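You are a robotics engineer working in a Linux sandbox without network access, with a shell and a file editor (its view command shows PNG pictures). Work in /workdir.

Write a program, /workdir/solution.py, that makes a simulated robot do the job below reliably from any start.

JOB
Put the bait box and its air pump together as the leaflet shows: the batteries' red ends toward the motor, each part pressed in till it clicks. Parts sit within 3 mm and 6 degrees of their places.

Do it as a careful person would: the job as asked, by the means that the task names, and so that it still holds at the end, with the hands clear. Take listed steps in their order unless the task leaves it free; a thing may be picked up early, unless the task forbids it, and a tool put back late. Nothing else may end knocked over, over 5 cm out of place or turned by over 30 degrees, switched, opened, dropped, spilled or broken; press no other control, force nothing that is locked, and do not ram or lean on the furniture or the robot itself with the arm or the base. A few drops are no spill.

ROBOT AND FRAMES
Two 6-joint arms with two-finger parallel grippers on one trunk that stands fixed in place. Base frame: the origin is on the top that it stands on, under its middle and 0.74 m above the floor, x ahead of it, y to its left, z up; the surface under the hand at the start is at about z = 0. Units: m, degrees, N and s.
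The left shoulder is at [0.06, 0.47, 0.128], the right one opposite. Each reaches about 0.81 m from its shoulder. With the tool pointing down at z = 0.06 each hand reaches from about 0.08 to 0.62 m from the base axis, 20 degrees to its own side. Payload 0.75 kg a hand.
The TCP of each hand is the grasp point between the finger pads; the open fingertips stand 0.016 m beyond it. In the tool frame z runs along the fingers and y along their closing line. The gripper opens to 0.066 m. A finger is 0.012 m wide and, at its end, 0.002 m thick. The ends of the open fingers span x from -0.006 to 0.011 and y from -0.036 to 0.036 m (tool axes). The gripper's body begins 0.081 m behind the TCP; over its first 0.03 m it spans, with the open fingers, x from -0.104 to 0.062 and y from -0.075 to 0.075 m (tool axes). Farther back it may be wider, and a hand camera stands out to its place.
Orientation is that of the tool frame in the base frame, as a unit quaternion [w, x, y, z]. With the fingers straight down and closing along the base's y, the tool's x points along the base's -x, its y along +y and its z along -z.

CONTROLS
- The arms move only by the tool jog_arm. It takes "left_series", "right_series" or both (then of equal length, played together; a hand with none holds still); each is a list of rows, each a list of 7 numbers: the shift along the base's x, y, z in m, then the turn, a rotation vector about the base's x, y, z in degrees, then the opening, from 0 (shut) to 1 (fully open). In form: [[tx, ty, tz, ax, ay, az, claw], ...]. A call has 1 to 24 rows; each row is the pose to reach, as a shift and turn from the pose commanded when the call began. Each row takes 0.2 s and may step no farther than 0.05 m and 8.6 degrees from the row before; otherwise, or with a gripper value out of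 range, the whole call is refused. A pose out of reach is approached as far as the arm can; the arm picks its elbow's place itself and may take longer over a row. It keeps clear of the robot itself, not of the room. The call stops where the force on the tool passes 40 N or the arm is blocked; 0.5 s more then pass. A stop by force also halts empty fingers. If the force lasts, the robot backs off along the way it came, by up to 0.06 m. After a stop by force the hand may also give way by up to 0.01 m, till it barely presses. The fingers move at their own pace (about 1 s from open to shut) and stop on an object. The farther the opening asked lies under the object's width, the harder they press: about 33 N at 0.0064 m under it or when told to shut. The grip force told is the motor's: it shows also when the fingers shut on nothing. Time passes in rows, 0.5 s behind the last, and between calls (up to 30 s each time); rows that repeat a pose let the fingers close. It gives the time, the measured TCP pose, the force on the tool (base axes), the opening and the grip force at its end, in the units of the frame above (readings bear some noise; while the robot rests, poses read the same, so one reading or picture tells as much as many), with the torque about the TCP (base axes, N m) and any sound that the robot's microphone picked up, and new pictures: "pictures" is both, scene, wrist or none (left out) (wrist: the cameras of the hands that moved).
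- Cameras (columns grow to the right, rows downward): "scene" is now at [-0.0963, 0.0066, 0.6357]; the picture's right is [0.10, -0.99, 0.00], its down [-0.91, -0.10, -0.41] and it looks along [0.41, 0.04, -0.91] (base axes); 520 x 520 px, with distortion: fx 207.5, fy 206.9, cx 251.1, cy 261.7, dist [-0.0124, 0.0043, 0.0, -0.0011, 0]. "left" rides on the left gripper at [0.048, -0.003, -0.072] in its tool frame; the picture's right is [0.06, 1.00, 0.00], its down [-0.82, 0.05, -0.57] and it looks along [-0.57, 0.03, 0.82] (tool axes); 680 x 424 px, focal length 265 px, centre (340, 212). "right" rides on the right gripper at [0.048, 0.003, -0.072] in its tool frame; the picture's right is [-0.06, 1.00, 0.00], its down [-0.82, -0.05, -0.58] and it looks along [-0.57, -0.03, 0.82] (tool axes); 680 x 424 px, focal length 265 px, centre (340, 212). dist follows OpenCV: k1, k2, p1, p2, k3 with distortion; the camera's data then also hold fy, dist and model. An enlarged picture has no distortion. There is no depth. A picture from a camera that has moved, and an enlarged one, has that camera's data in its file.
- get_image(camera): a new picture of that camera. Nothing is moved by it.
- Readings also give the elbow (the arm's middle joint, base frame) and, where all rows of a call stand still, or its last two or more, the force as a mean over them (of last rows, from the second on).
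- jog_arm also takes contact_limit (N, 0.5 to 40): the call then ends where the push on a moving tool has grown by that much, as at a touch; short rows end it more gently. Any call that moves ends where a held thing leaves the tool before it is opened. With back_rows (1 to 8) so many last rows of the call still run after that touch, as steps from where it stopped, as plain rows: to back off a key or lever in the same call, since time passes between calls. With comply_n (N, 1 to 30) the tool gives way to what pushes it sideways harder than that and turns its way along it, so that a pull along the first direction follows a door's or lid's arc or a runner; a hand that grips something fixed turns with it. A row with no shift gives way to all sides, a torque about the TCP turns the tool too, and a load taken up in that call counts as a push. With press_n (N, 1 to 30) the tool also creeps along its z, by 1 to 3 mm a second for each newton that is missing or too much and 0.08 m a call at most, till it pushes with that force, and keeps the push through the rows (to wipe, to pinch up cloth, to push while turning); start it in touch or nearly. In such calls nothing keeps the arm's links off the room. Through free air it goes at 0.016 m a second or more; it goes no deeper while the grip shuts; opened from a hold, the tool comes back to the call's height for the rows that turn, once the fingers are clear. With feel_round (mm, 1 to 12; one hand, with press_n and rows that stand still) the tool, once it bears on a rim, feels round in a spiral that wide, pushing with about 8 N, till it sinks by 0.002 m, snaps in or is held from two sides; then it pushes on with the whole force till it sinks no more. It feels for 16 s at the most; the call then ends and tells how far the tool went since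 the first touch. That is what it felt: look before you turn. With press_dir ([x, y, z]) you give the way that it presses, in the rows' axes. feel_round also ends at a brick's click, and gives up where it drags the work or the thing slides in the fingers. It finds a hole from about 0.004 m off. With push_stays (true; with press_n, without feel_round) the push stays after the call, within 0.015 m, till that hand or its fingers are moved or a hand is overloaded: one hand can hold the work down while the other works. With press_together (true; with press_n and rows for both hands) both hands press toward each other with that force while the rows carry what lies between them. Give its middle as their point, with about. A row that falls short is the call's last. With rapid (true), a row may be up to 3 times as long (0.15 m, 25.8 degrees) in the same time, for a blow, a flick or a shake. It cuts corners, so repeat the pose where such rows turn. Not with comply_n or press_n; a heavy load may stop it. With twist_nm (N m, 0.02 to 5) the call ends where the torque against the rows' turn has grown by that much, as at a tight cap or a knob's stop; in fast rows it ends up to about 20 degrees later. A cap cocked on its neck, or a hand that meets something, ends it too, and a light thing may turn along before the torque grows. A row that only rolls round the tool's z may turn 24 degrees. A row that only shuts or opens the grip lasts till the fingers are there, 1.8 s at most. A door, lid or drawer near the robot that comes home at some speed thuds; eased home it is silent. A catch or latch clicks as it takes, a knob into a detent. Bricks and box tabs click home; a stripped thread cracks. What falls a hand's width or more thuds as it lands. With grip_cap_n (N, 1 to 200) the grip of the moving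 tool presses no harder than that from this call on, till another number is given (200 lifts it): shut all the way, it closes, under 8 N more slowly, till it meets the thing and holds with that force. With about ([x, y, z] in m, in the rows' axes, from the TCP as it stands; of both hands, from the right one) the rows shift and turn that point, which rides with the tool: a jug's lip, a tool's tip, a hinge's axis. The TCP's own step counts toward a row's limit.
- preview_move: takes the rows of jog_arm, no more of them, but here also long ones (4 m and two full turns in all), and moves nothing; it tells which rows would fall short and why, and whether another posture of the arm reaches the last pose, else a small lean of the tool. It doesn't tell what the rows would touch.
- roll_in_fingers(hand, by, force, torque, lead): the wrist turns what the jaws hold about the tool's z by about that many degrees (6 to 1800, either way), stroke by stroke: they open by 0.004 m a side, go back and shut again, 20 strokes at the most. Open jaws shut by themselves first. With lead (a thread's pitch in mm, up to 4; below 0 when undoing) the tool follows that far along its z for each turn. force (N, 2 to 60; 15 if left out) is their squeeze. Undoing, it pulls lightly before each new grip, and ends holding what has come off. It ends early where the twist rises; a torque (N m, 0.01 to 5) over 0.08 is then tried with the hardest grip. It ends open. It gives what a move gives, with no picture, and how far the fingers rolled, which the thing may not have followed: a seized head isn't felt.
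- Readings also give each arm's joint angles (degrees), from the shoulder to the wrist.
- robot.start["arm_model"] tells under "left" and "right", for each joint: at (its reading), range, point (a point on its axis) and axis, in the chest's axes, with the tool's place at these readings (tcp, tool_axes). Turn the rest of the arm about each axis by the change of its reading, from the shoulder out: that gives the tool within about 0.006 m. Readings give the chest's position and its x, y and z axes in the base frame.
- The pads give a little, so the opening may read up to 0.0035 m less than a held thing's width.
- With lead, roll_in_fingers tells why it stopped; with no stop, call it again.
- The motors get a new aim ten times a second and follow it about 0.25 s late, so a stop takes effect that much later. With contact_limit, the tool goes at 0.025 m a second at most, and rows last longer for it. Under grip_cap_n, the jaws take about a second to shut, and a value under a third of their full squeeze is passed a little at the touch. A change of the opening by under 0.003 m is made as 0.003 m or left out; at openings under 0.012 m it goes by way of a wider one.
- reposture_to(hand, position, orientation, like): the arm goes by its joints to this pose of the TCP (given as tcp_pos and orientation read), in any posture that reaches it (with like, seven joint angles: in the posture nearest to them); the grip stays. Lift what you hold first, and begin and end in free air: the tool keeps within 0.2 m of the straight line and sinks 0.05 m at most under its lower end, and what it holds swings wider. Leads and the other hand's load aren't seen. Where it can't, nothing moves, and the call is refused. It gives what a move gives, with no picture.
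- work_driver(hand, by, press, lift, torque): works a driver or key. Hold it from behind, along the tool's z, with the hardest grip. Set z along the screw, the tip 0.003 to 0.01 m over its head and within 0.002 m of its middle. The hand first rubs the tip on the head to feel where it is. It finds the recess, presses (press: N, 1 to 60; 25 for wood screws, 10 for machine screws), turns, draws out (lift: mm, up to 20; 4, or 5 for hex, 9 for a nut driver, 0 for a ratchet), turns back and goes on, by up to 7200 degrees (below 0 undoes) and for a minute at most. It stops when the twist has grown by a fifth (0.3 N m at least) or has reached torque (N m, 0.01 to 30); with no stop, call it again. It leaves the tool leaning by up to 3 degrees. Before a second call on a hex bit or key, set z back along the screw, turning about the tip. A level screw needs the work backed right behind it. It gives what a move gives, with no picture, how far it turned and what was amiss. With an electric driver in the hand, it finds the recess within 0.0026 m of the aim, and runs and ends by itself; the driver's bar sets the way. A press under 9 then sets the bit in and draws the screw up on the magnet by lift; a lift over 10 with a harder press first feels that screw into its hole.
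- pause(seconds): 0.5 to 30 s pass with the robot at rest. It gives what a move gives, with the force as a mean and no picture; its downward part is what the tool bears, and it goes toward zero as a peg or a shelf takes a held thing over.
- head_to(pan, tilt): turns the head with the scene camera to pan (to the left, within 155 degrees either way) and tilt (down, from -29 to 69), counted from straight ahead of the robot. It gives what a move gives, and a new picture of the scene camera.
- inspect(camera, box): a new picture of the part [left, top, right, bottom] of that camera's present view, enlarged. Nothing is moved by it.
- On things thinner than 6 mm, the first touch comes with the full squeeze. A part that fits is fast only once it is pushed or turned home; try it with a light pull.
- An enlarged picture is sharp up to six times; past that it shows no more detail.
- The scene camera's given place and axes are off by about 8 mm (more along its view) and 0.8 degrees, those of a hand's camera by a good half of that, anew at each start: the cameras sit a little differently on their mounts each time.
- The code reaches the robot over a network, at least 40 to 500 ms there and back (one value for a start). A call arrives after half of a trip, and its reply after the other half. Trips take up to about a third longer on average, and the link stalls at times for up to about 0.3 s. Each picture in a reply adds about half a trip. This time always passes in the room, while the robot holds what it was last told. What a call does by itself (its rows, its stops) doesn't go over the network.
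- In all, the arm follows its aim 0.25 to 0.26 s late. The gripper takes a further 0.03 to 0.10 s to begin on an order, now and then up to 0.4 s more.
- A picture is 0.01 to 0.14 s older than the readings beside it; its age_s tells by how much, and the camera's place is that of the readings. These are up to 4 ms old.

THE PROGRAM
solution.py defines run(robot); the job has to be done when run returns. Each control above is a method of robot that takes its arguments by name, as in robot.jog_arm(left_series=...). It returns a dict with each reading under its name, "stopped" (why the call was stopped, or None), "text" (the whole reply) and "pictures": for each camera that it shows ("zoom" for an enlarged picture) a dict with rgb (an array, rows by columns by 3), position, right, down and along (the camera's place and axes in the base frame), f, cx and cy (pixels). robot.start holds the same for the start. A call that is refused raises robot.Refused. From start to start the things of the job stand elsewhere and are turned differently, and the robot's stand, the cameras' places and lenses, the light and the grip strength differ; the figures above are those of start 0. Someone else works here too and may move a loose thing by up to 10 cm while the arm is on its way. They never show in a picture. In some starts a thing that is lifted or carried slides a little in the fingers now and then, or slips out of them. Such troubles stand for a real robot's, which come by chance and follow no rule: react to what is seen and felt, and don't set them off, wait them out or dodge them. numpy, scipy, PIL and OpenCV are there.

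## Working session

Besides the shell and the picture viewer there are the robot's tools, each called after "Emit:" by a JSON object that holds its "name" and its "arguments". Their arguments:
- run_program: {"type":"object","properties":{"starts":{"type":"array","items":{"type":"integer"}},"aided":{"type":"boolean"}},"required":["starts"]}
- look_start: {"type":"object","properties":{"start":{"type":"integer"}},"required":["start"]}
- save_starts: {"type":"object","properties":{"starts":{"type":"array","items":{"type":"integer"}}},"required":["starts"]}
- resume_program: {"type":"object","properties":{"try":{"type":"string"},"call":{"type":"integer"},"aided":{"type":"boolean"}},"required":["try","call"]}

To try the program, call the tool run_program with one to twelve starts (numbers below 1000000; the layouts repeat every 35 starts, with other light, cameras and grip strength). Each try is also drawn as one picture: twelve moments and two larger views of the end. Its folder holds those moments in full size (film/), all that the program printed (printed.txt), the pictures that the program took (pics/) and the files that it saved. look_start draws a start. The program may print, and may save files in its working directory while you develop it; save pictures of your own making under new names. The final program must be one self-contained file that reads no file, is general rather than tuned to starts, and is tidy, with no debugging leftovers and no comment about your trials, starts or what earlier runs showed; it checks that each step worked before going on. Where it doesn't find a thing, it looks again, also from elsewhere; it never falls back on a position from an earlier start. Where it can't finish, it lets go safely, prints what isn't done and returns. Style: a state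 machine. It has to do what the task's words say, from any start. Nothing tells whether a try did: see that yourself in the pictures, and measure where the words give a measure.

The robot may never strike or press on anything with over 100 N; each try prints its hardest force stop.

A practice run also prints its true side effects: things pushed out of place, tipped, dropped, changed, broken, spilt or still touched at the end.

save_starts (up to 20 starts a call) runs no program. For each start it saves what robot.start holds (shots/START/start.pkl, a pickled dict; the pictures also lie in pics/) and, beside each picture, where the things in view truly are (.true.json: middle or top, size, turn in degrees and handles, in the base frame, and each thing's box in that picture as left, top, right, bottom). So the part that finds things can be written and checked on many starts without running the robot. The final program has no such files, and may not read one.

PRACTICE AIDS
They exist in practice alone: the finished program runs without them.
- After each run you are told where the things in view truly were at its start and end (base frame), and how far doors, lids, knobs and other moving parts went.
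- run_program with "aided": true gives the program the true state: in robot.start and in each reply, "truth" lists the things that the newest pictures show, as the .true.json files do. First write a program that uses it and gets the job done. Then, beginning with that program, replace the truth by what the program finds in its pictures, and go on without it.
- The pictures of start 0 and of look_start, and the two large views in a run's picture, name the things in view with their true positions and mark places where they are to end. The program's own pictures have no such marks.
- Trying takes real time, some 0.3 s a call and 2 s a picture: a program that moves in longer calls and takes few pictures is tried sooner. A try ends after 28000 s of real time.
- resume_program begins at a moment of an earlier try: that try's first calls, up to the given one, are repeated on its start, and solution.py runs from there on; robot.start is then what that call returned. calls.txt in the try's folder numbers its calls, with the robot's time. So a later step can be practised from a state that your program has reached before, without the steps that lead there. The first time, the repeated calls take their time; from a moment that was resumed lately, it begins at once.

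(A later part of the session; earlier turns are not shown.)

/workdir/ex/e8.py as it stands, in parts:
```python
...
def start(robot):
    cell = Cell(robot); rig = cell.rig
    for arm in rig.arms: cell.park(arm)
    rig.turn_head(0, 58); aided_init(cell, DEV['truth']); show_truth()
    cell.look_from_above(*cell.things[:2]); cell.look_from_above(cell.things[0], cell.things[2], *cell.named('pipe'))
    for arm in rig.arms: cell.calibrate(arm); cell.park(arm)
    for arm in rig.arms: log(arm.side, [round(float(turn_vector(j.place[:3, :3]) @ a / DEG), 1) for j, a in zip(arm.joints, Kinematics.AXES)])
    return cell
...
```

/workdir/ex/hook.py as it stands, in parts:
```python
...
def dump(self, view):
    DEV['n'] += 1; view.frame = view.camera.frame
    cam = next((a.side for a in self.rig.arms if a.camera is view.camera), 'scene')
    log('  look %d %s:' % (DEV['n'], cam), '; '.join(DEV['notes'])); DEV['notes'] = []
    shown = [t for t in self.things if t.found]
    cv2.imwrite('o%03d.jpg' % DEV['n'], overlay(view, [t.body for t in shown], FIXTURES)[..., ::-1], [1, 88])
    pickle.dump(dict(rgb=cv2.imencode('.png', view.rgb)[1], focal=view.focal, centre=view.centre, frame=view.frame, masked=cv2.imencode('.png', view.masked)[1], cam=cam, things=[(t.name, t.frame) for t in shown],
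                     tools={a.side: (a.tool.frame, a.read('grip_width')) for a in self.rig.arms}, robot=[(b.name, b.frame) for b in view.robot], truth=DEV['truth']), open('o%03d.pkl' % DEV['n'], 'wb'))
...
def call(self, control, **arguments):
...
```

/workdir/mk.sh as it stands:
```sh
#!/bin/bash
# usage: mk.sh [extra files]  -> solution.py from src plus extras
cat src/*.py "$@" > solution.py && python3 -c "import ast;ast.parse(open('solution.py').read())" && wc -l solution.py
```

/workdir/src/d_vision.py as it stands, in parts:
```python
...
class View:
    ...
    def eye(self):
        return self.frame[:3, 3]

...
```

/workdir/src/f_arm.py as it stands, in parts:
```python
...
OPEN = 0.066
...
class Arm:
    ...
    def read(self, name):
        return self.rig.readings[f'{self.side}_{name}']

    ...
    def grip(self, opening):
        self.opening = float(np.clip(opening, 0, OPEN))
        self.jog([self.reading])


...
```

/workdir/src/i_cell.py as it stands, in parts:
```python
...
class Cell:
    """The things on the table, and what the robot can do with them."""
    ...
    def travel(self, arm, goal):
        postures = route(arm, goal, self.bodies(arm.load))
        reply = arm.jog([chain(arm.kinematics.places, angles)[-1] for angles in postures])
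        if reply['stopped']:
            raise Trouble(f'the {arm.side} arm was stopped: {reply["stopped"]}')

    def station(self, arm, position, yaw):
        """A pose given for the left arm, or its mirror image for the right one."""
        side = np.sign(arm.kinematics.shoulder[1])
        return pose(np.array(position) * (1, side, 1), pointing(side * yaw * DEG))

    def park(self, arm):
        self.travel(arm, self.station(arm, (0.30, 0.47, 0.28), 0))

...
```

View /workdir/runs/011_start10/film.png

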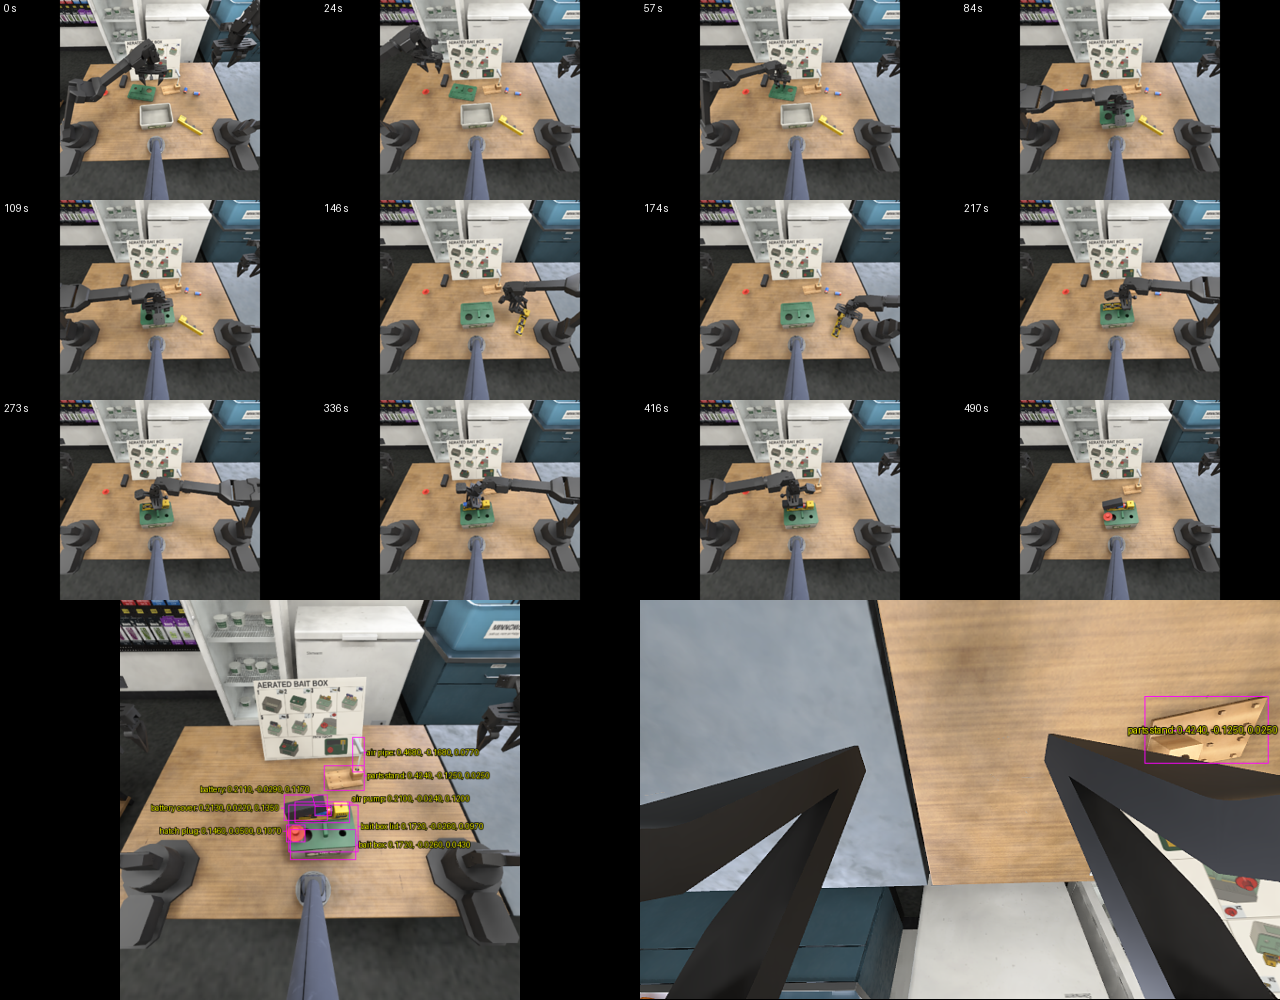

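```bash
cd /workdir && for s in 0 2 15; do echo "== $s"; grep -E "INSERT|above|pressed|heard|TRUTH|  seen|  left" runs/011_start$s/log.txt | grep -v TEXT | sed -E 's/; air pipe.*//; s/\{.press_n.: ([0-9]+).*stopped: None/P\1/' | cut -c1-250; done
```

```text
== 0
  TRUTH bait box [191   9  43] y-178 t0; bait box lid [264 240  19] y-22 t0; air pump [ 132 -223   20] y55 t90; battery [365  28  13] y72 t0; battery [ 313 -291   13] y130 t43; battery cover [503 295  17] y-48 t0
INSERT lid call 29
  above [-0.51  0.6   9.24 -0.04 -0.03  0.09]
  pressed 4 [-0.33  0.38  1.72  0.28 -0.03 -0.01]
  pressed 8 [-0.42  0.57  0.58  0.77  0.12 -0.02]
  pressed 14 [-0.55  1.31  0.35  1.34  0.2  -0.03]
  call 49 t70 P20 {'heard': 'snap'} F [-0.2, 0.7, 21.6] w 0.0133
  pressed 20 [-0.74  2.94  0.1   2.07  0.44 -0.04]
  pressed 28 [-1.65  5.83 -0.35  3.2   0.6  -0.06]
  seen [-1.2   4.68 -0.7   0.22  0.04  0.11]
  left [-0.98  3.77 -0.34  0.12  0.09  0.05]
  TRUTH bait box [192   6  43] y-178 t0; bait box lid [192   6  97] y-178 t0; air pump [ 132 -223   20] y55 t90; battery [365  28  13] y72 t0; battery [ 313 -291   13] y130 t43; battery cover [503 295  17] y-48 t0
INSERT pump call 68
  above [ 0.1   0.56  7.97 -0.11  0.21 -0.37]
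  pressed 4 [-0.04 -1.72  2.07 -0.58  0.44 -0.21]
  pressed 8 [-0.26 -2.91  1.96 -0.95  0.43 -0.19]
  pressed 14 [-0.92 -6.55  1.49 -2.11  0.61 -0.28]
  pressed 20 [-1.62 -9.65  1.51 -3.47  0.75 -0.43]
  pressed 28 [ -2.65 -15.59   1.02  -5.44   1.03  -0.49]
  seen [ -2.35 -11.79   1.07  -0.06   0.66  -0.32]
  call 85 t128 {} stopped: None {'heard': 'snap'} F [-0.2, -6.3, 23.8] w 0.0536
  left [ -2.35 -11.79   1.07  -0.06   0.66  -0.32]
  TRUTH bait box [184 -19  43] y-167 t0; bait box lid [184 -19  97] y-167 t0; air pump [192 -56 120] y-167 t0; battery [365  28  13] y72 t0; battery [ 313 -291   13] y130 t43; battery cover [503 295  17] y-48 t0
INSERT battery call 103
  above [-0.16  0.07 23.48  0.11 -0.04 -0.23]
  pressed 4 [ 0.86 -1.77  9.82 -0.24  0.09 -0.01]
  pressed 8 [ 2.02 -2.32  2.8  -0.47  0.2   0.17]
  pressed 14 [ 2.08 -1.67 -6.84 -0.81  0.31  0.6 ]
  pressed 20 [ 2.06 -1.76 -6.87 -1.26  0.55  0.62]
  pressed 28 [ 1.01 -4.2  -6.89 -2.16  0.93  0.65]
  seen [ 1.01 -4.2  -6.89 -2.16  0.93  0.65]
  left [ 2.35 -3.64 -7.73 -2.16  1.09  2.71]
  TRUTH bait box [184 -27  43] y-170 t0; bait box lid [184 -27  97] y-170 t0; air pump [191 -65 120] y-170 t0; battery [365  28  13] y72 t0; battery [235 -14 105] y-172 t68; battery cover [503 295  17] y-48 t0
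== 2
  TRUTH bait box [255  43  43] y-123 t0; bait box lid [276 313  19] y39 t0; air pump [ 189 -204   20] y-88 t90; battery [ 462 -261   13] y-22 t0; battery [420 -35  13] y109 t0; battery cover [479 332  17] y2 t0
INSERT lid call 32
  above [ 0.17  0.09 10.49  0.01 -0.02  0.12]
  pressed 4 [ 0.71  1.67  0.77  0.58 -0.35  0.09]
  pressed 8 [ 1.26  2.28  0.08  0.75 -0.54 -0.02]
  pressed 14 [ 1.82  3.09 -0.09  1.06 -0.8   0.08]
  call 50 t76 P20 {'heard': 'snap'} F [-0.9, 0.4, 21.7] w 0.0135
  pressed 20 [ 2.46  4.35 -1.13  1.52 -1.15  0.08]
  pressed 28 [ 3.98  6.5  -1.68  2.37 -1.63  0.03]
  seen [ 3.59  5.74 -0.71  0.74 -0.04  0.2 ]
  left [ 3.29  5.72 -0.35  0.67 -0.01  0.05]
  TRUTH bait box [259  37  43] y-123 t0; bait box lid [259  37  97] y-123 t0; air pump [ 189 -204   20] y-88 t90; battery [ 462 -261   13] y-22 t0; battery [420 -35  13] y109 t0; battery cover [479 332  17] y2 t0
INSERT pump call 73
  above [ 0.07 -0.58  8.96 -0.26  0.06  0.11]
  pressed 4 [-0.52 -0.34  1.96 -0.62  0.61  0.09]
  pressed 8 [-1.15 -0.66  2.07 -0.79  0.83  0.12]
  pressed 14 [-1.58 -0.94  1.35 -1.41  1.05 -0.22]
  pressed 20 [-3.24 -1.84  1.95 -1.82  1.43 -0.58]
  pressed 28 [-5.25 -2.54  2.38 -2.4   2.24 -0.74]
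  seen [-0.67  0.15  1.03 -0.25  0.77 -0.24]
  call 89 t135 {} stopped: None {'heard': 'snap'} F [-3.1, -6.7, 16.6] w 0.0536
  left [-0.97  3.42  0.66 -0.22  0.17  1.08]
  TRUTH bait box [263  39  43] y-122 t0; bait box lid [263  39  97] y-122 t0; air pump [295  19 120] y-122 t0; battery [ 462 -261   13] y-22 t0; battery [420 -35  13] y109 t0; battery cover [479 332  17] y2 t0
INSERT battery call 111
  above [-0.71  1.13 23.71  0.01 -0.05 -0.43]
  pressed 4 [-1.21  1.31 11.   -0.05  0.47 -0.34]
  pressed 8 [-2.78 -0.03  6.72 -0.07  1.33 -0.35]
  call 134 t194 P14 {'heard': 'snap'} F [-0.7, -1.6, 13.1] w 0.0243
  pressed 14 [-4.48 -0.19 -0.67 -0.15  1.98 -0.14]
  pressed 20 [-8.23 -0.54 -0.85 -0.24  3.44 -0.18]
  pressed 28 [-12.03  -1.    -0.81  -0.4    5.22  -0.16]
  seen [-9.97 -0.66 -1.   -0.32  5.04 -0.61]
  left [-9.97 -0.66 -1.   -0.32  5.04 -0.61]
  TRUTH bait box [256  18  43] y-125 t0; bait box lid [256  18  97] y-125 t0; air pump [287  -3 120] y-125 t0; battery [284  -8 115] y-126 t10; battery [420 -35  13] y109 t0; battery cover [479 332  17] y2 t0
INSERT battery call 158
  above [-0.58  0.31 25.36 -0.19  0.13  0.01]
  pressed 4 [ 1.3   2.2  18.62  0.92 -0.22 -0.15]
  pressed 8 [ 1.3   2.21 18.61  1.02 -0.27 -0.16]
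  pressed 14 [ 1.25  2.16 18.49  1.63 -0.35 -0.25]
  pressed 20 [ 1.35  2.56 18.16  2.54 -0.86 -0.28]
  pressed 28 [ 2.92  4.78 15.12  3.91 -1.08 -0.1 ]
  seen [ 2.33  4.55 18.34  3.94 -0.59 -0.61]
  left [ 2.33  4.55 18.34  3.94 -0.59 -0.61]
  TRUTH bait box [257  18  43] y-126 t0; bait box lid [257  18  97] y-126 t0; air pump [288  -5 120] y-126 t0; battery [285  -9 115] y-126 t10; battery [318  52 128] y-118 t46; battery cover [479 332  17] y2 t0
INSERT cover call 203
  above [-0.    0.61 37.63 -0.17  0.16 -0.02]
  pressed 4 [ 0.99  3.38 24.75  0.56  0.01 -0.04]
  pressed 8 [ 0.24  3.92 20.55  0.83 -0.27 -0.27]
  pressed 14 [ 0.22  4.2  20.64  1.17 -0.34 -0.07]
  pressed 20 [ 0.8   5.16 20.54  2.01 -0.94  0.09]
  pressed 28 [ 2.16  7.93 19.24  2.92 -1.61  0.57]
  seen [ 2.1   4.32 20.5   0.19 -3.52  0.08]
  left [ 0.59  2.88 20.1  -0.75 -5.08  0.82]
  TRUTH bait box [258  15  43] y-126 t0; bait box lid [258  15  97] y-126 t0; air pump [289  -7 120] y-126 t0; battery [286 -11 115] y-126 t12; battery [325  41 127] y-134 t39; battery cover [319  32 139] y56 t5
INSERT pipe call 241
  above [ 1.15 -1.   75.7  -0.05 -0.08  0.07]
  above [-1.44  1.49 15.02  0.11  0.24 -0.72]
  pressed 4 [-2.17  1.25  9.15  0.08  0.35 -0.64]
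  pressed 8 [-2.07  1.72  2.92  0.27  0.52 -0.56]
  pressed 14 [-3.15  0.58  2.96  0.    1.04 -0.53]
  pressed 20 [-4.55  0.69  2.95  0.04  1.76 -0.59]
  pressed 28 [-7.52 -1.89  2.14 -0.21  2.64 -0.26]
  seen [-7.52 -1.89  2.14 -0.21  2.64 -0.26]
  left [-7.52 -1.89  2.14 -0.21  2.64 -0.26]
  TRUTH bait box [258  12  43] y-126 t0; bait box lid [258  12  97] y-126 t0; air pump [289 -10 120] y-126 t0; battery [286 -14 115] y-127 t7; battery [325  38 127] y-133 t38; battery cover [320  31 139] y55 t5
INSERT plug call 296
  above [-0.09  0.13 10.55 -0.19  0.21  0.04]
  pressed 4 [ 0.96  3.36  7.68  0.92 -0.29 -0.13]
  pressed 8 [ 0.96  3.36  7.68  0.92 -0.29 -0.13]
  pressed 14 [ 0.98  3.49  7.66  1.17 -0.33 -0.13]
  pressed 20 [ 1.47  5.08  7.17  1.86 -0.6  -0.14]
  pressed 28 [ 1.9   7.59  6.26  2.79 -0.91 -0.27]
  seen [ 1.97  6.17  7.91 -0.39 -0.39 -0.26]
  left [ 0.32  1.47  6.97 -0.41 -1.08 -0.25]
  TRUTH bait box [259  10  43] y-126 t0; bait box lid [259  10  97] y-126 t0; air pump [290 -12 120] y-126 t0; battery [287 -16 115] y-127 t8; battery [326  36 127] y-133 t38; battery cover [322  29 139] y55 t5
== 15
  TRUTH bait box [296   1  43] y-90 t0; bait box lid [306 269  19] y-167 t0; air pump [ 111 -232   20] y-93 t90; battery [ 556 -247   13] y127 t0; battery [123 -46  13] y-150 t0; battery cover [417 472  17] y140 t0
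INSERT lid call 29
  above [-0.96 -1.13  8.24 -0.05  0.52  0.12]
  pressed 4 [ 1.06  0.    0.85  0.2  -0.49 -0.04]
  pressed 8 [ 1.14  0.32  0.77  0.42 -0.73  0.06]
  pressed 14 [ 1.9   0.85  0.61  0.76 -1.42  0.  ]
  call 52 t90 P20 {'heard': 'snap'} F [-1.5, -0.4, 19.7] w 0.0137
  pressed 20 [ 2.96  1.66 -0.04  1.11 -2.    0.07]
  pressed 28 [ 5.93  3.61 -1.1   1.92 -3.24 -0.15]
  seen [ 4.85  2.5  -0.18  0.07 -0.13 -0.06]
  left [ 0.15 -0.13 -1.36  0.02 -0.38 -0.25]
  TRUTH bait box [292   8  43] y-90 t0; bait box lid [292   8  97] y-90 t0; air pump [ 111 -232   20] y-93 t90; battery [ 556 -247   13] y127 t0; battery [123 -46  13] y-150 t0; battery cover [417 472  17] y140 t0
  TRUTH bait box [292   8  43] y-90 t0; bait box lid [292   8  97] y-90 t0; air pump [ 121 -275   28] y0 t0; battery [ 556 -247   13] y127 t0; battery [123 -46  13] y-150 t0; battery cover [417 472  17] y140 t0
INSERT pump call 104
  above [-1.34  0.04  8.13  0.17  0.08  0.07]
  pressed 4 [-2.61  2.08  1.75  0.71  0.89  0.26]
  pressed 8 [-2.83  1.89  1.51  0.56  1.06  0.36]
  pressed 14 [-3.34  2.44  1.2   0.71  1.38  0.18]
  pressed 20 [-5.55  3.53  2.18  1.24  2.34  0.19]
  pressed 28 [-8.96  5.04  2.25  1.93  3.48  0.18]
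  seen [-0.83  0.52  0.83 -0.01  0.69 -0.02]
  left [ 0.43  0.76  1.21  0.53  0.01 -0.37]
  TRUTH bait box [296  12  43] y-90 t0; bait box lid [296  12  97] y-90 t0; air pump [334  12 121] y-90 t0; battery [ 556 -247   13] y127 t0; battery [123 -46  13] y-150 t0; battery cover [417 472  17] y140 t0
INSERT battery call 141
  above [ 0.6  -0.6  22.47 -0.08 -0.14 -0.09]
  pressed 4 [-0.06  0.07  8.33  0.08  0.01 -0.11]
  pressed 8 [-0.51  0.44  3.83  0.24  0.33 -0.22]
  call 161 t254 P14 {'heard': 'snap'} F [1.3, 2.3, 16.6] w 0.0246
  pressed 14 [-2.05  0.9  -1.14  0.52  1.22 -0.18]
  pressed 20 [-4.06  1.75 -1.42  1.04  2.04 -0.18]
  call 163 t258 P28 {'heard': 'snap'} F [-1.0, -1.5, 28.6] w 0.0246
  pressed 28 [-7.14  3.07 -3.37  1.66  3.41 -0.11]
  seen [-0.88  0.17 -0.68  1.78 -0.17 -0.62]
  left [-0.88  0.17 -0.68  1.78 -0.17 -0.62]
  TRUTH bait box [289   2  43] y-90 t0; bait box lid [289   2  97] y-90 t0; air pump [327   2 120] y-90 t0; battery [327  -4 115] y-91 t2; battery [123 -46  13] y-150 t0; battery cover [417 472  17] y140 t0
INSERT battery call 182
  above [-1.21  1.1  25.51  0.12 -0.07  0.41]
  pressed 4 [-1.05  0.95 17.45  0.37 -0.64  0.42]
  pressed 8 [ 0.58  0.39 10.98  0.53 -1.13  0.4 ]
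  pressed 14 [-0.29  0.79  2.59  1.1  -1.71  0.5 ]
  pressed 20 [ 0.48  1.19  1.41  1.59 -2.52  0.55]
  pressed 28 [ 2.36  3.22 -2.16  2.16 -3.57  0.77]
  seen [-1.11  7.49 -3.21  2.11 -3.59  1.06]
  left [-1.11  7.49 -3.21  2.11 -3.59  1.06]
  TRUTH bait box [287   5  43] y-89 t0; bait box lid [287   5  97] y-89 t0; air pump [325   6 120] y-89 t0; battery [325   1 115] y-90 t3; battery [336  66 126] y-88 t37; battery cover [417 472  17] y140 t0
INSERT cover call 220
  above [ 0.18  1.19 36.41  0.16  0.12  0.26]
  pressed 4 [ 0.28  1.41 22.97  0.38 -0.37  0.16]
  pressed 8 [ 0.23  1.45 21.    0.36 -0.53  0.34]
  pressed 14 [ 0.93  2.09 20.95  0.94 -1.42  0.37]
  pressed 20 [ 2.68  3.06 20.85  1.52 -2.48  0.48]
  pressed 28 [ 5.74  4.81 19.37  2.14 -3.63  0.85]
  seen [ 5.77  8.61 20.06  0.17 -3.28 -0.67]
  left [ 4.75  7.59 18.19 -4.07 -3.8   0.97]
  TRUTH bait box [289   1  43] y-89 t0; bait box lid [289   1  97] y-89 t0; air pump [327   2 120] y-89 t0; battery [327  -4 115] y-90 t1; battery [337  61 126] y-87 t37; battery cover [336  35 140] y-88 t8
INSERT plug call 259
  above [ 0.55 -0.23 12.05 -0.1   0.18  0.02]
  pressed 4 [-1.68  1.1   6.55  0.08  0.8  -0.06]
  pressed 8 [-1.78  1.1   6.55  0.08  0.8  -0.06]
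  pressed 14 [-2.64  1.59  6.44  0.42  1.64 -0.09]
  pressed 20 [-5.38  2.87  5.85  0.69  2.85 -0.19]
  pressed 28 [-9.32  4.27  5.68  1.15  4.44 -0.38]
  seen [-13.89   1.13   6.27  -0.58   5.48   1.57]
  left [-13.89   1.13   6.27  -0.58   5.48   1.57]
  TRUTH bait box [289  12  43] y-92 t0; bait box lid [289  12  97] y-92 t0; air pump [327  11 120] y-92 t0; battery [327   5 115] y-93 t1; battery [511 100  15] y2 t56; battery cover [486  93  20] y-86 t90
```

```bash
cd /workdir && awk '/INSERT battery call 182/,/TAKE cover/' runs/011_start15/log.txt | grep -v TEXT | cut -c1-230
```

```text
INSERT battery call 182
  call 183 t297 {} stopped: None {'left hand out of reach, approached as far as the arm can': 'row 17 (row 17: joint 5 at its end (1 is at the shoulder); short by 0.019 m and 2.0 degrees)'} F [3.5, -5.8, 2.4] w 0.0242
  look 48 left: NO-box 0.33/68 d1.5,0.2 x0; NO-lid 0.38/36 d6.6,0.7 x17; NO-pump 0.19/36 d4.6,0.5 x9; batt 0.64/99 d0.5,0.3 x0; pipe 0.74/204 d1.1,0.1 x0
  look 49 scene: NO-box 0.00/0 d4.1,0.2 x3; NO-lid 0.22/171 d23.7,0.6 x129; NO-pump 0.19/168 d10.4,0.2 x133; plug 0.97/152 d4.4,0.0 x1; NO-batt 0.19/40 d7.1,0.7 x19; NO-batt 0.41/27 d4.2,0.2 x11
  settle True 3 [-79.9  99.3 168.5  -2.2  -2.8  -2.6] -> [ 0.8  0.3 -0.1  0.1  0.3  0.2]
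  look 50 left: NO-lid 0.00/0 d0.2,0.0 x0; NO-pump 0.09/49 d3.6,0.1 x12; NO-batt 0.05/5 d3.5,0.6 x3; NO-batt 0.55/86 d0.3,0.3 x0; pipe 0.64/72 d3.2,0.3 x3
  look 51 scene: NO-box 0.01/2 d1.0,0.0 x0; NO-lid 0.01/7 d0.8,0.0 x0; NO-pump 0.08/55 d1.2,0.1 x3; plug 0.89/134 d7.3,0.1 x3; NO-batt 0.11/22 d5.2,0.5 x10
  settle False 8 [0.9 0.6 7.1 0.4 0.3 0.2] -> [ 0.9  1.2  1.5 -0.1 -0.1  0.4]
  above [-1.21  1.1  25.51  0.12 -0.07  0.41]
  call 200 t318 {'press_n': 4, 'press_dir': [0, 0, -1]} stopped: None {} F [8.7, -10.7, 5.9] w 0.0242
  pressed 4 [-1.05  0.95 17.45  0.37 -0.64  0.42]
  call 201 t320 {'press_n': 8, 'press_dir': [0, 0, -1]} stopped: None {} F [4.5, -8.6, 5.2] w 0.0238
  pressed 8 [ 0.58  0.39 10.98  0.53 -1.13  0.4 ]
  call 202 t323 {'press_n': 14, 'press_dir': [0, 0, -1]} stopped: None {} F [1.5, -3.0, 14.1] w 0.023
  pressed 14 [-0.29  0.79  2.59  1.1  -1.71  0.5 ]
  call 203 t325 {'press_n': 20, 'press_dir': [0, 0, -1]} stopped: None {} F [0.0, 0.8, 21.8] w 0.0226
  pressed 20 [ 0.48  1.19  1.41  1.59 -2.52  0.55]
  call 204 t327 {'press_n': 28, 'press_dir': [0, 0, -1]} stopped: None {} F [-0.9, 0.5, 26.8] w 0.0218
  pressed 28 [ 2.36  3.22 -2.16  2.16 -3.57  0.77]
  look 52 left: NO-lid 0.44/127 d7.0,0.6 x15; NO-pump 0.21/74 d8.5,1.0 x28; batt 0.70/89 d10.3,0.8 x21; NO-batt 0.20/20 d1.4,0.2 x0
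  seen [-1.11  7.49 -3.21  2.11 -3.59  1.06]
  look 53 left: NO-lid 0.50/271 d8.7,0.9 x39; NO-pump 0.29/223 d7.7,0.9 x34; plug 0.77/80 d2.7,0.3 x4; NO-batt 0.62/113 d4.1,0.6 x49; NO-batt 0.26/41 d4.7,1.2 x5; NO-pipe 0.54/52 d1.2,0.2 x1
  look 54 scene: NO-box 0.16/58 d5.2,1.6 x15; NO-lid 0.26/178 d14.1,0.5 x52; NO-pump 0.14/81 d5.8,2.4 x23; plug 0.88/149 d7.0,0.1 x2; NO-batt 0.11/22 d0.5,0.0 x0; NO-batt 0.47/17 d3.7,0.4 x3
  left [-1.11  7.49 -3.21  2.11 -3.59  1.06]
  TRUTH bait box [287   5  43] y-89 t0; bait box lid [287   5  97] y-89 t0; air pump [325   6 120] y-89 t0; battery [325   1 115] y-90 t3; battery [336  66 126] y-88 t37; battery cover [417 472  17] y140 t0; air pipe [ 353 -244   
TAKE cover left cost 0.5 call 210 [-0.2   0.16 -0.97] hold 5
```

```bash
cd /workdir && cat > ex/e9.py <<'E'

def run(robot):
    cell = Cell(robot); rig = cell.rig; rng = np.random.default_rng(1); data = []
    for arm in rig.arms: cell.park(arm)
    def step(arm, d, tag, rows=1):
        r = rig.call('jog_arm', **{f'{arm.side}_series': [[*map(float, d), arm.opening / OPEN]] * rows})
        data.append(dict(side=arm.side, tag=tag, d=np.array(d, float), reading=arm.reading, angles=arm.angles, F=arm.read('force'), T=arm.read('ft_torque'), q=arm.read('joint angles'), clock=r['clock'], stopped=r['stopped'], mean=r.get(arm.side + '_mean force')))
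    for arm, pos, yaw in ((rig.arms[1], (0.27, 0.05, 0.2), -60), (rig.arms[0], (0.22, 0.0, 0.2), -100), (rig.arms[0], (0.42, 0.47, 0.06), 0)):
        cell.travel(arm, cell.station(arm, pos, yaw)); arm.grip(0)
        step(arm, np.zeros(6), 'new')
        if pos[2] > 0.1:
            for axis, size in ((2, -0.002), (2, 0.002), (0, 0.001), (0, -0.001), (1, 0.001), (1, -0.001)):
                for k in range(10): step(arm, np.eye(6)[axis] * size, 'sweep')
            for k in range(30): step(arm, np.r_[rng.normal(size=3) * 0.005, rng.normal(size=3) * 1.2], 'random')
            for k in range(3): step(arm, np.zeros(6), 'still', 4)
        else:
            for k in range(40):
                step(arm, -np.eye(6)[2] * 0.004, 'down')
                if arm.read('force')[2] > 30: break
            for k in range(16): step(arm, np.eye(6)[2] * 0.004, 'up')
        arm.grip(OPEN); cell.park(arm)
    pickle.dump(dict(data=data, start={k: v for k, v in robot.start.items() if k != 'pictures'}, kin={a.side: a.kinematics.places for a in rig.arms}), open('data.pkl', 'wb'))
E
./mk.sh ex/hook.py ex/e9.py
```

```text
1195 solution.py
```

Emit:
{"name": "run_program", "arguments": {"starts": [2,13,8], "aided": true}}

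```text
start 2: the program ran to its end; ended at 245 s after 238 calls; force stops 1, the hardest at 45 N; side effects: none; picture: runs/012_start2/film.png
truly, at the start (base frame, m): bait box middle [0.255, 0.043, 0.043], turned -123.0 degrees; bait box lid middle [0.276, 0.313, 0.019], turned 39.0 degrees; air pump middle [0.189, -0.204, 0.02], turned -88.0 degrees; battery middle [0.462, -0.261, 0.013], turned -22.0 degrees; battery middle [0.42, -0.035, 0.013], turned 109.0 degrees; battery cover middle [0.479, 0.332, 0.017], turned 2.0 degrees; air pipe middle [0.361, -0.23, 0.077], turned -92.0 degrees; hatch plug middle [0.467, 0.22, 0.015], turned -70.0 degrees; parts stand middle [0.328, -0.178, 0.025], turned -92.0 degrees; bait box leaflet middle [0.645, 0.032, 0.133], turned -88.0 degrees
truly, at the end (base frame, m): bait box middle [0.255, 0.043, 0.043], turned -123.0 degrees; bait box lid middle [0.276, 0.313, 0.019], turned 39.0 degrees; air pump middle [0.189, -0.204, 0.02], turned -88.0 degrees; battery middle [0.462, -0.261, 0.013], turned -22.0 degrees; battery middle [0.42, -0.035, 0.013], turned 109.0 degrees; battery cover middle [0.479, 0.332, 0.017], turned 2.0 degrees; air pipe middle [0.361, -0.23, 0.077], turned -92.0 degrees; hatch plug middle [0.467, 0.22, 0.015], turned -70.0 degrees; parts stand middle [0.328, -0.178, 0.025], turned -92.0 degrees

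start 13: the program ran to its end; ended at 257 s after 234 calls; force stops 0; side effects: none; picture: runs/012_start13/film.png
truly, at the start (base frame, m): bait box middle [0.193, 0.001, 0.043], turned 0.0 degrees; bait box lid middle [0.254, 0.228, 0.019], turned 74.0 degrees; air pump middle [0.152, -0.161, 0.02], turned -21.0 degrees; battery middle [0.257, -0.288, 0.013], turned -48.0 degrees; battery middle [0.338, 0.029, 0.013], turned 175.0 degrees; battery cover middle [0.445, -0.017, 0.017], turned 141.0 degrees; air pipe middle [0.455, -0.206, 0.077], turned -79.0 degrees; hatch plug middle [0.425, 0.12, 0.015], turned 111.0 degrees; parts stand middle [0.411, -0.163, 0.025], turned -79.0 degrees; bait box leaflet middle [0.649, 0.04, 0.133], turned -90.0 degrees
truly, at the end (base frame, m): bait box middle [0.193, 0.001, 0.043], turned 0.0 degrees; bait box lid middle [0.254, 0.228, 0.019], turned 74.0 degrees; air pump middle [0.152, -0.161, 0.02], turned -21.0 degrees; battery middle [0.257, -0.288, 0.013], turned -48.0 degrees; battery middle [0.338, 0.029, 0.013], turned 175.0 degrees; battery cover middle [0.445, -0.017, 0.017], turned 141.0 degrees; air pipe middle [0.455, -0.206, 0.077], turned -79.0 degrees; hatch plug middle [0.425, 0.12, 0.015], turned 111.0 degrees; parts stand middle [0.411, -0.163, 0.025], turned -79.0 degrees

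start 8: the program ran to its end; ended at 211 s after 234 calls; force stops 0; side effects: none; picture: runs/012_start8/film.png
truly, at the start (base frame, m): bait box middle [0.217, -0.062, 0.043], turned 144.0 degrees; bait box lid middle [0.207, 0.217, 0.019], turned -23.0 degrees; air pump middle [0.211, -0.273, 0.02], turned 171.0 degrees; battery middle [0.498, -0.137, 0.013], turned -27.0 degrees; battery middle [0.439, -0.065, 0.013], turned -156.0 degrees; battery cover middle [0.521, 0.218, 0.017], turned 175.0 degrees; air pipe middle [0.444, -0.351, 0.077], turned -96.0 degrees; hatch plug middle [0.461, 0.09, 0.015], turned -83.0 degrees; parts stand middle [0.414, -0.297, 0.025], turned -96.0 degrees
truly, at the end (base frame, m): bait box middle [0.217, -0.062, 0.043], turned 144.0 degrees; bait box lid middle [0.207, 0.217, 0.019], turned -23.0 degrees; air pump middle [0.211, -0.273, 0.02], turned 171.0 degrees; battery middle [0.498, -0.137, 0.013], turned -27.0 degrees; battery middle [0.439, -0.065, 0.013], turned -156.0 degrees; battery cover middle [0.521, 0.218, 0.017], turned 175.0 degrees; air pipe middle [0.444, -0.351, 0.077], turned -96.0 degrees; hatch plug middle [0.461, 0.09, 0.015], turned -83.0 degrees; parts stand middle [0.414, -0.297, 0.025], turned -96.0 degrees
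```

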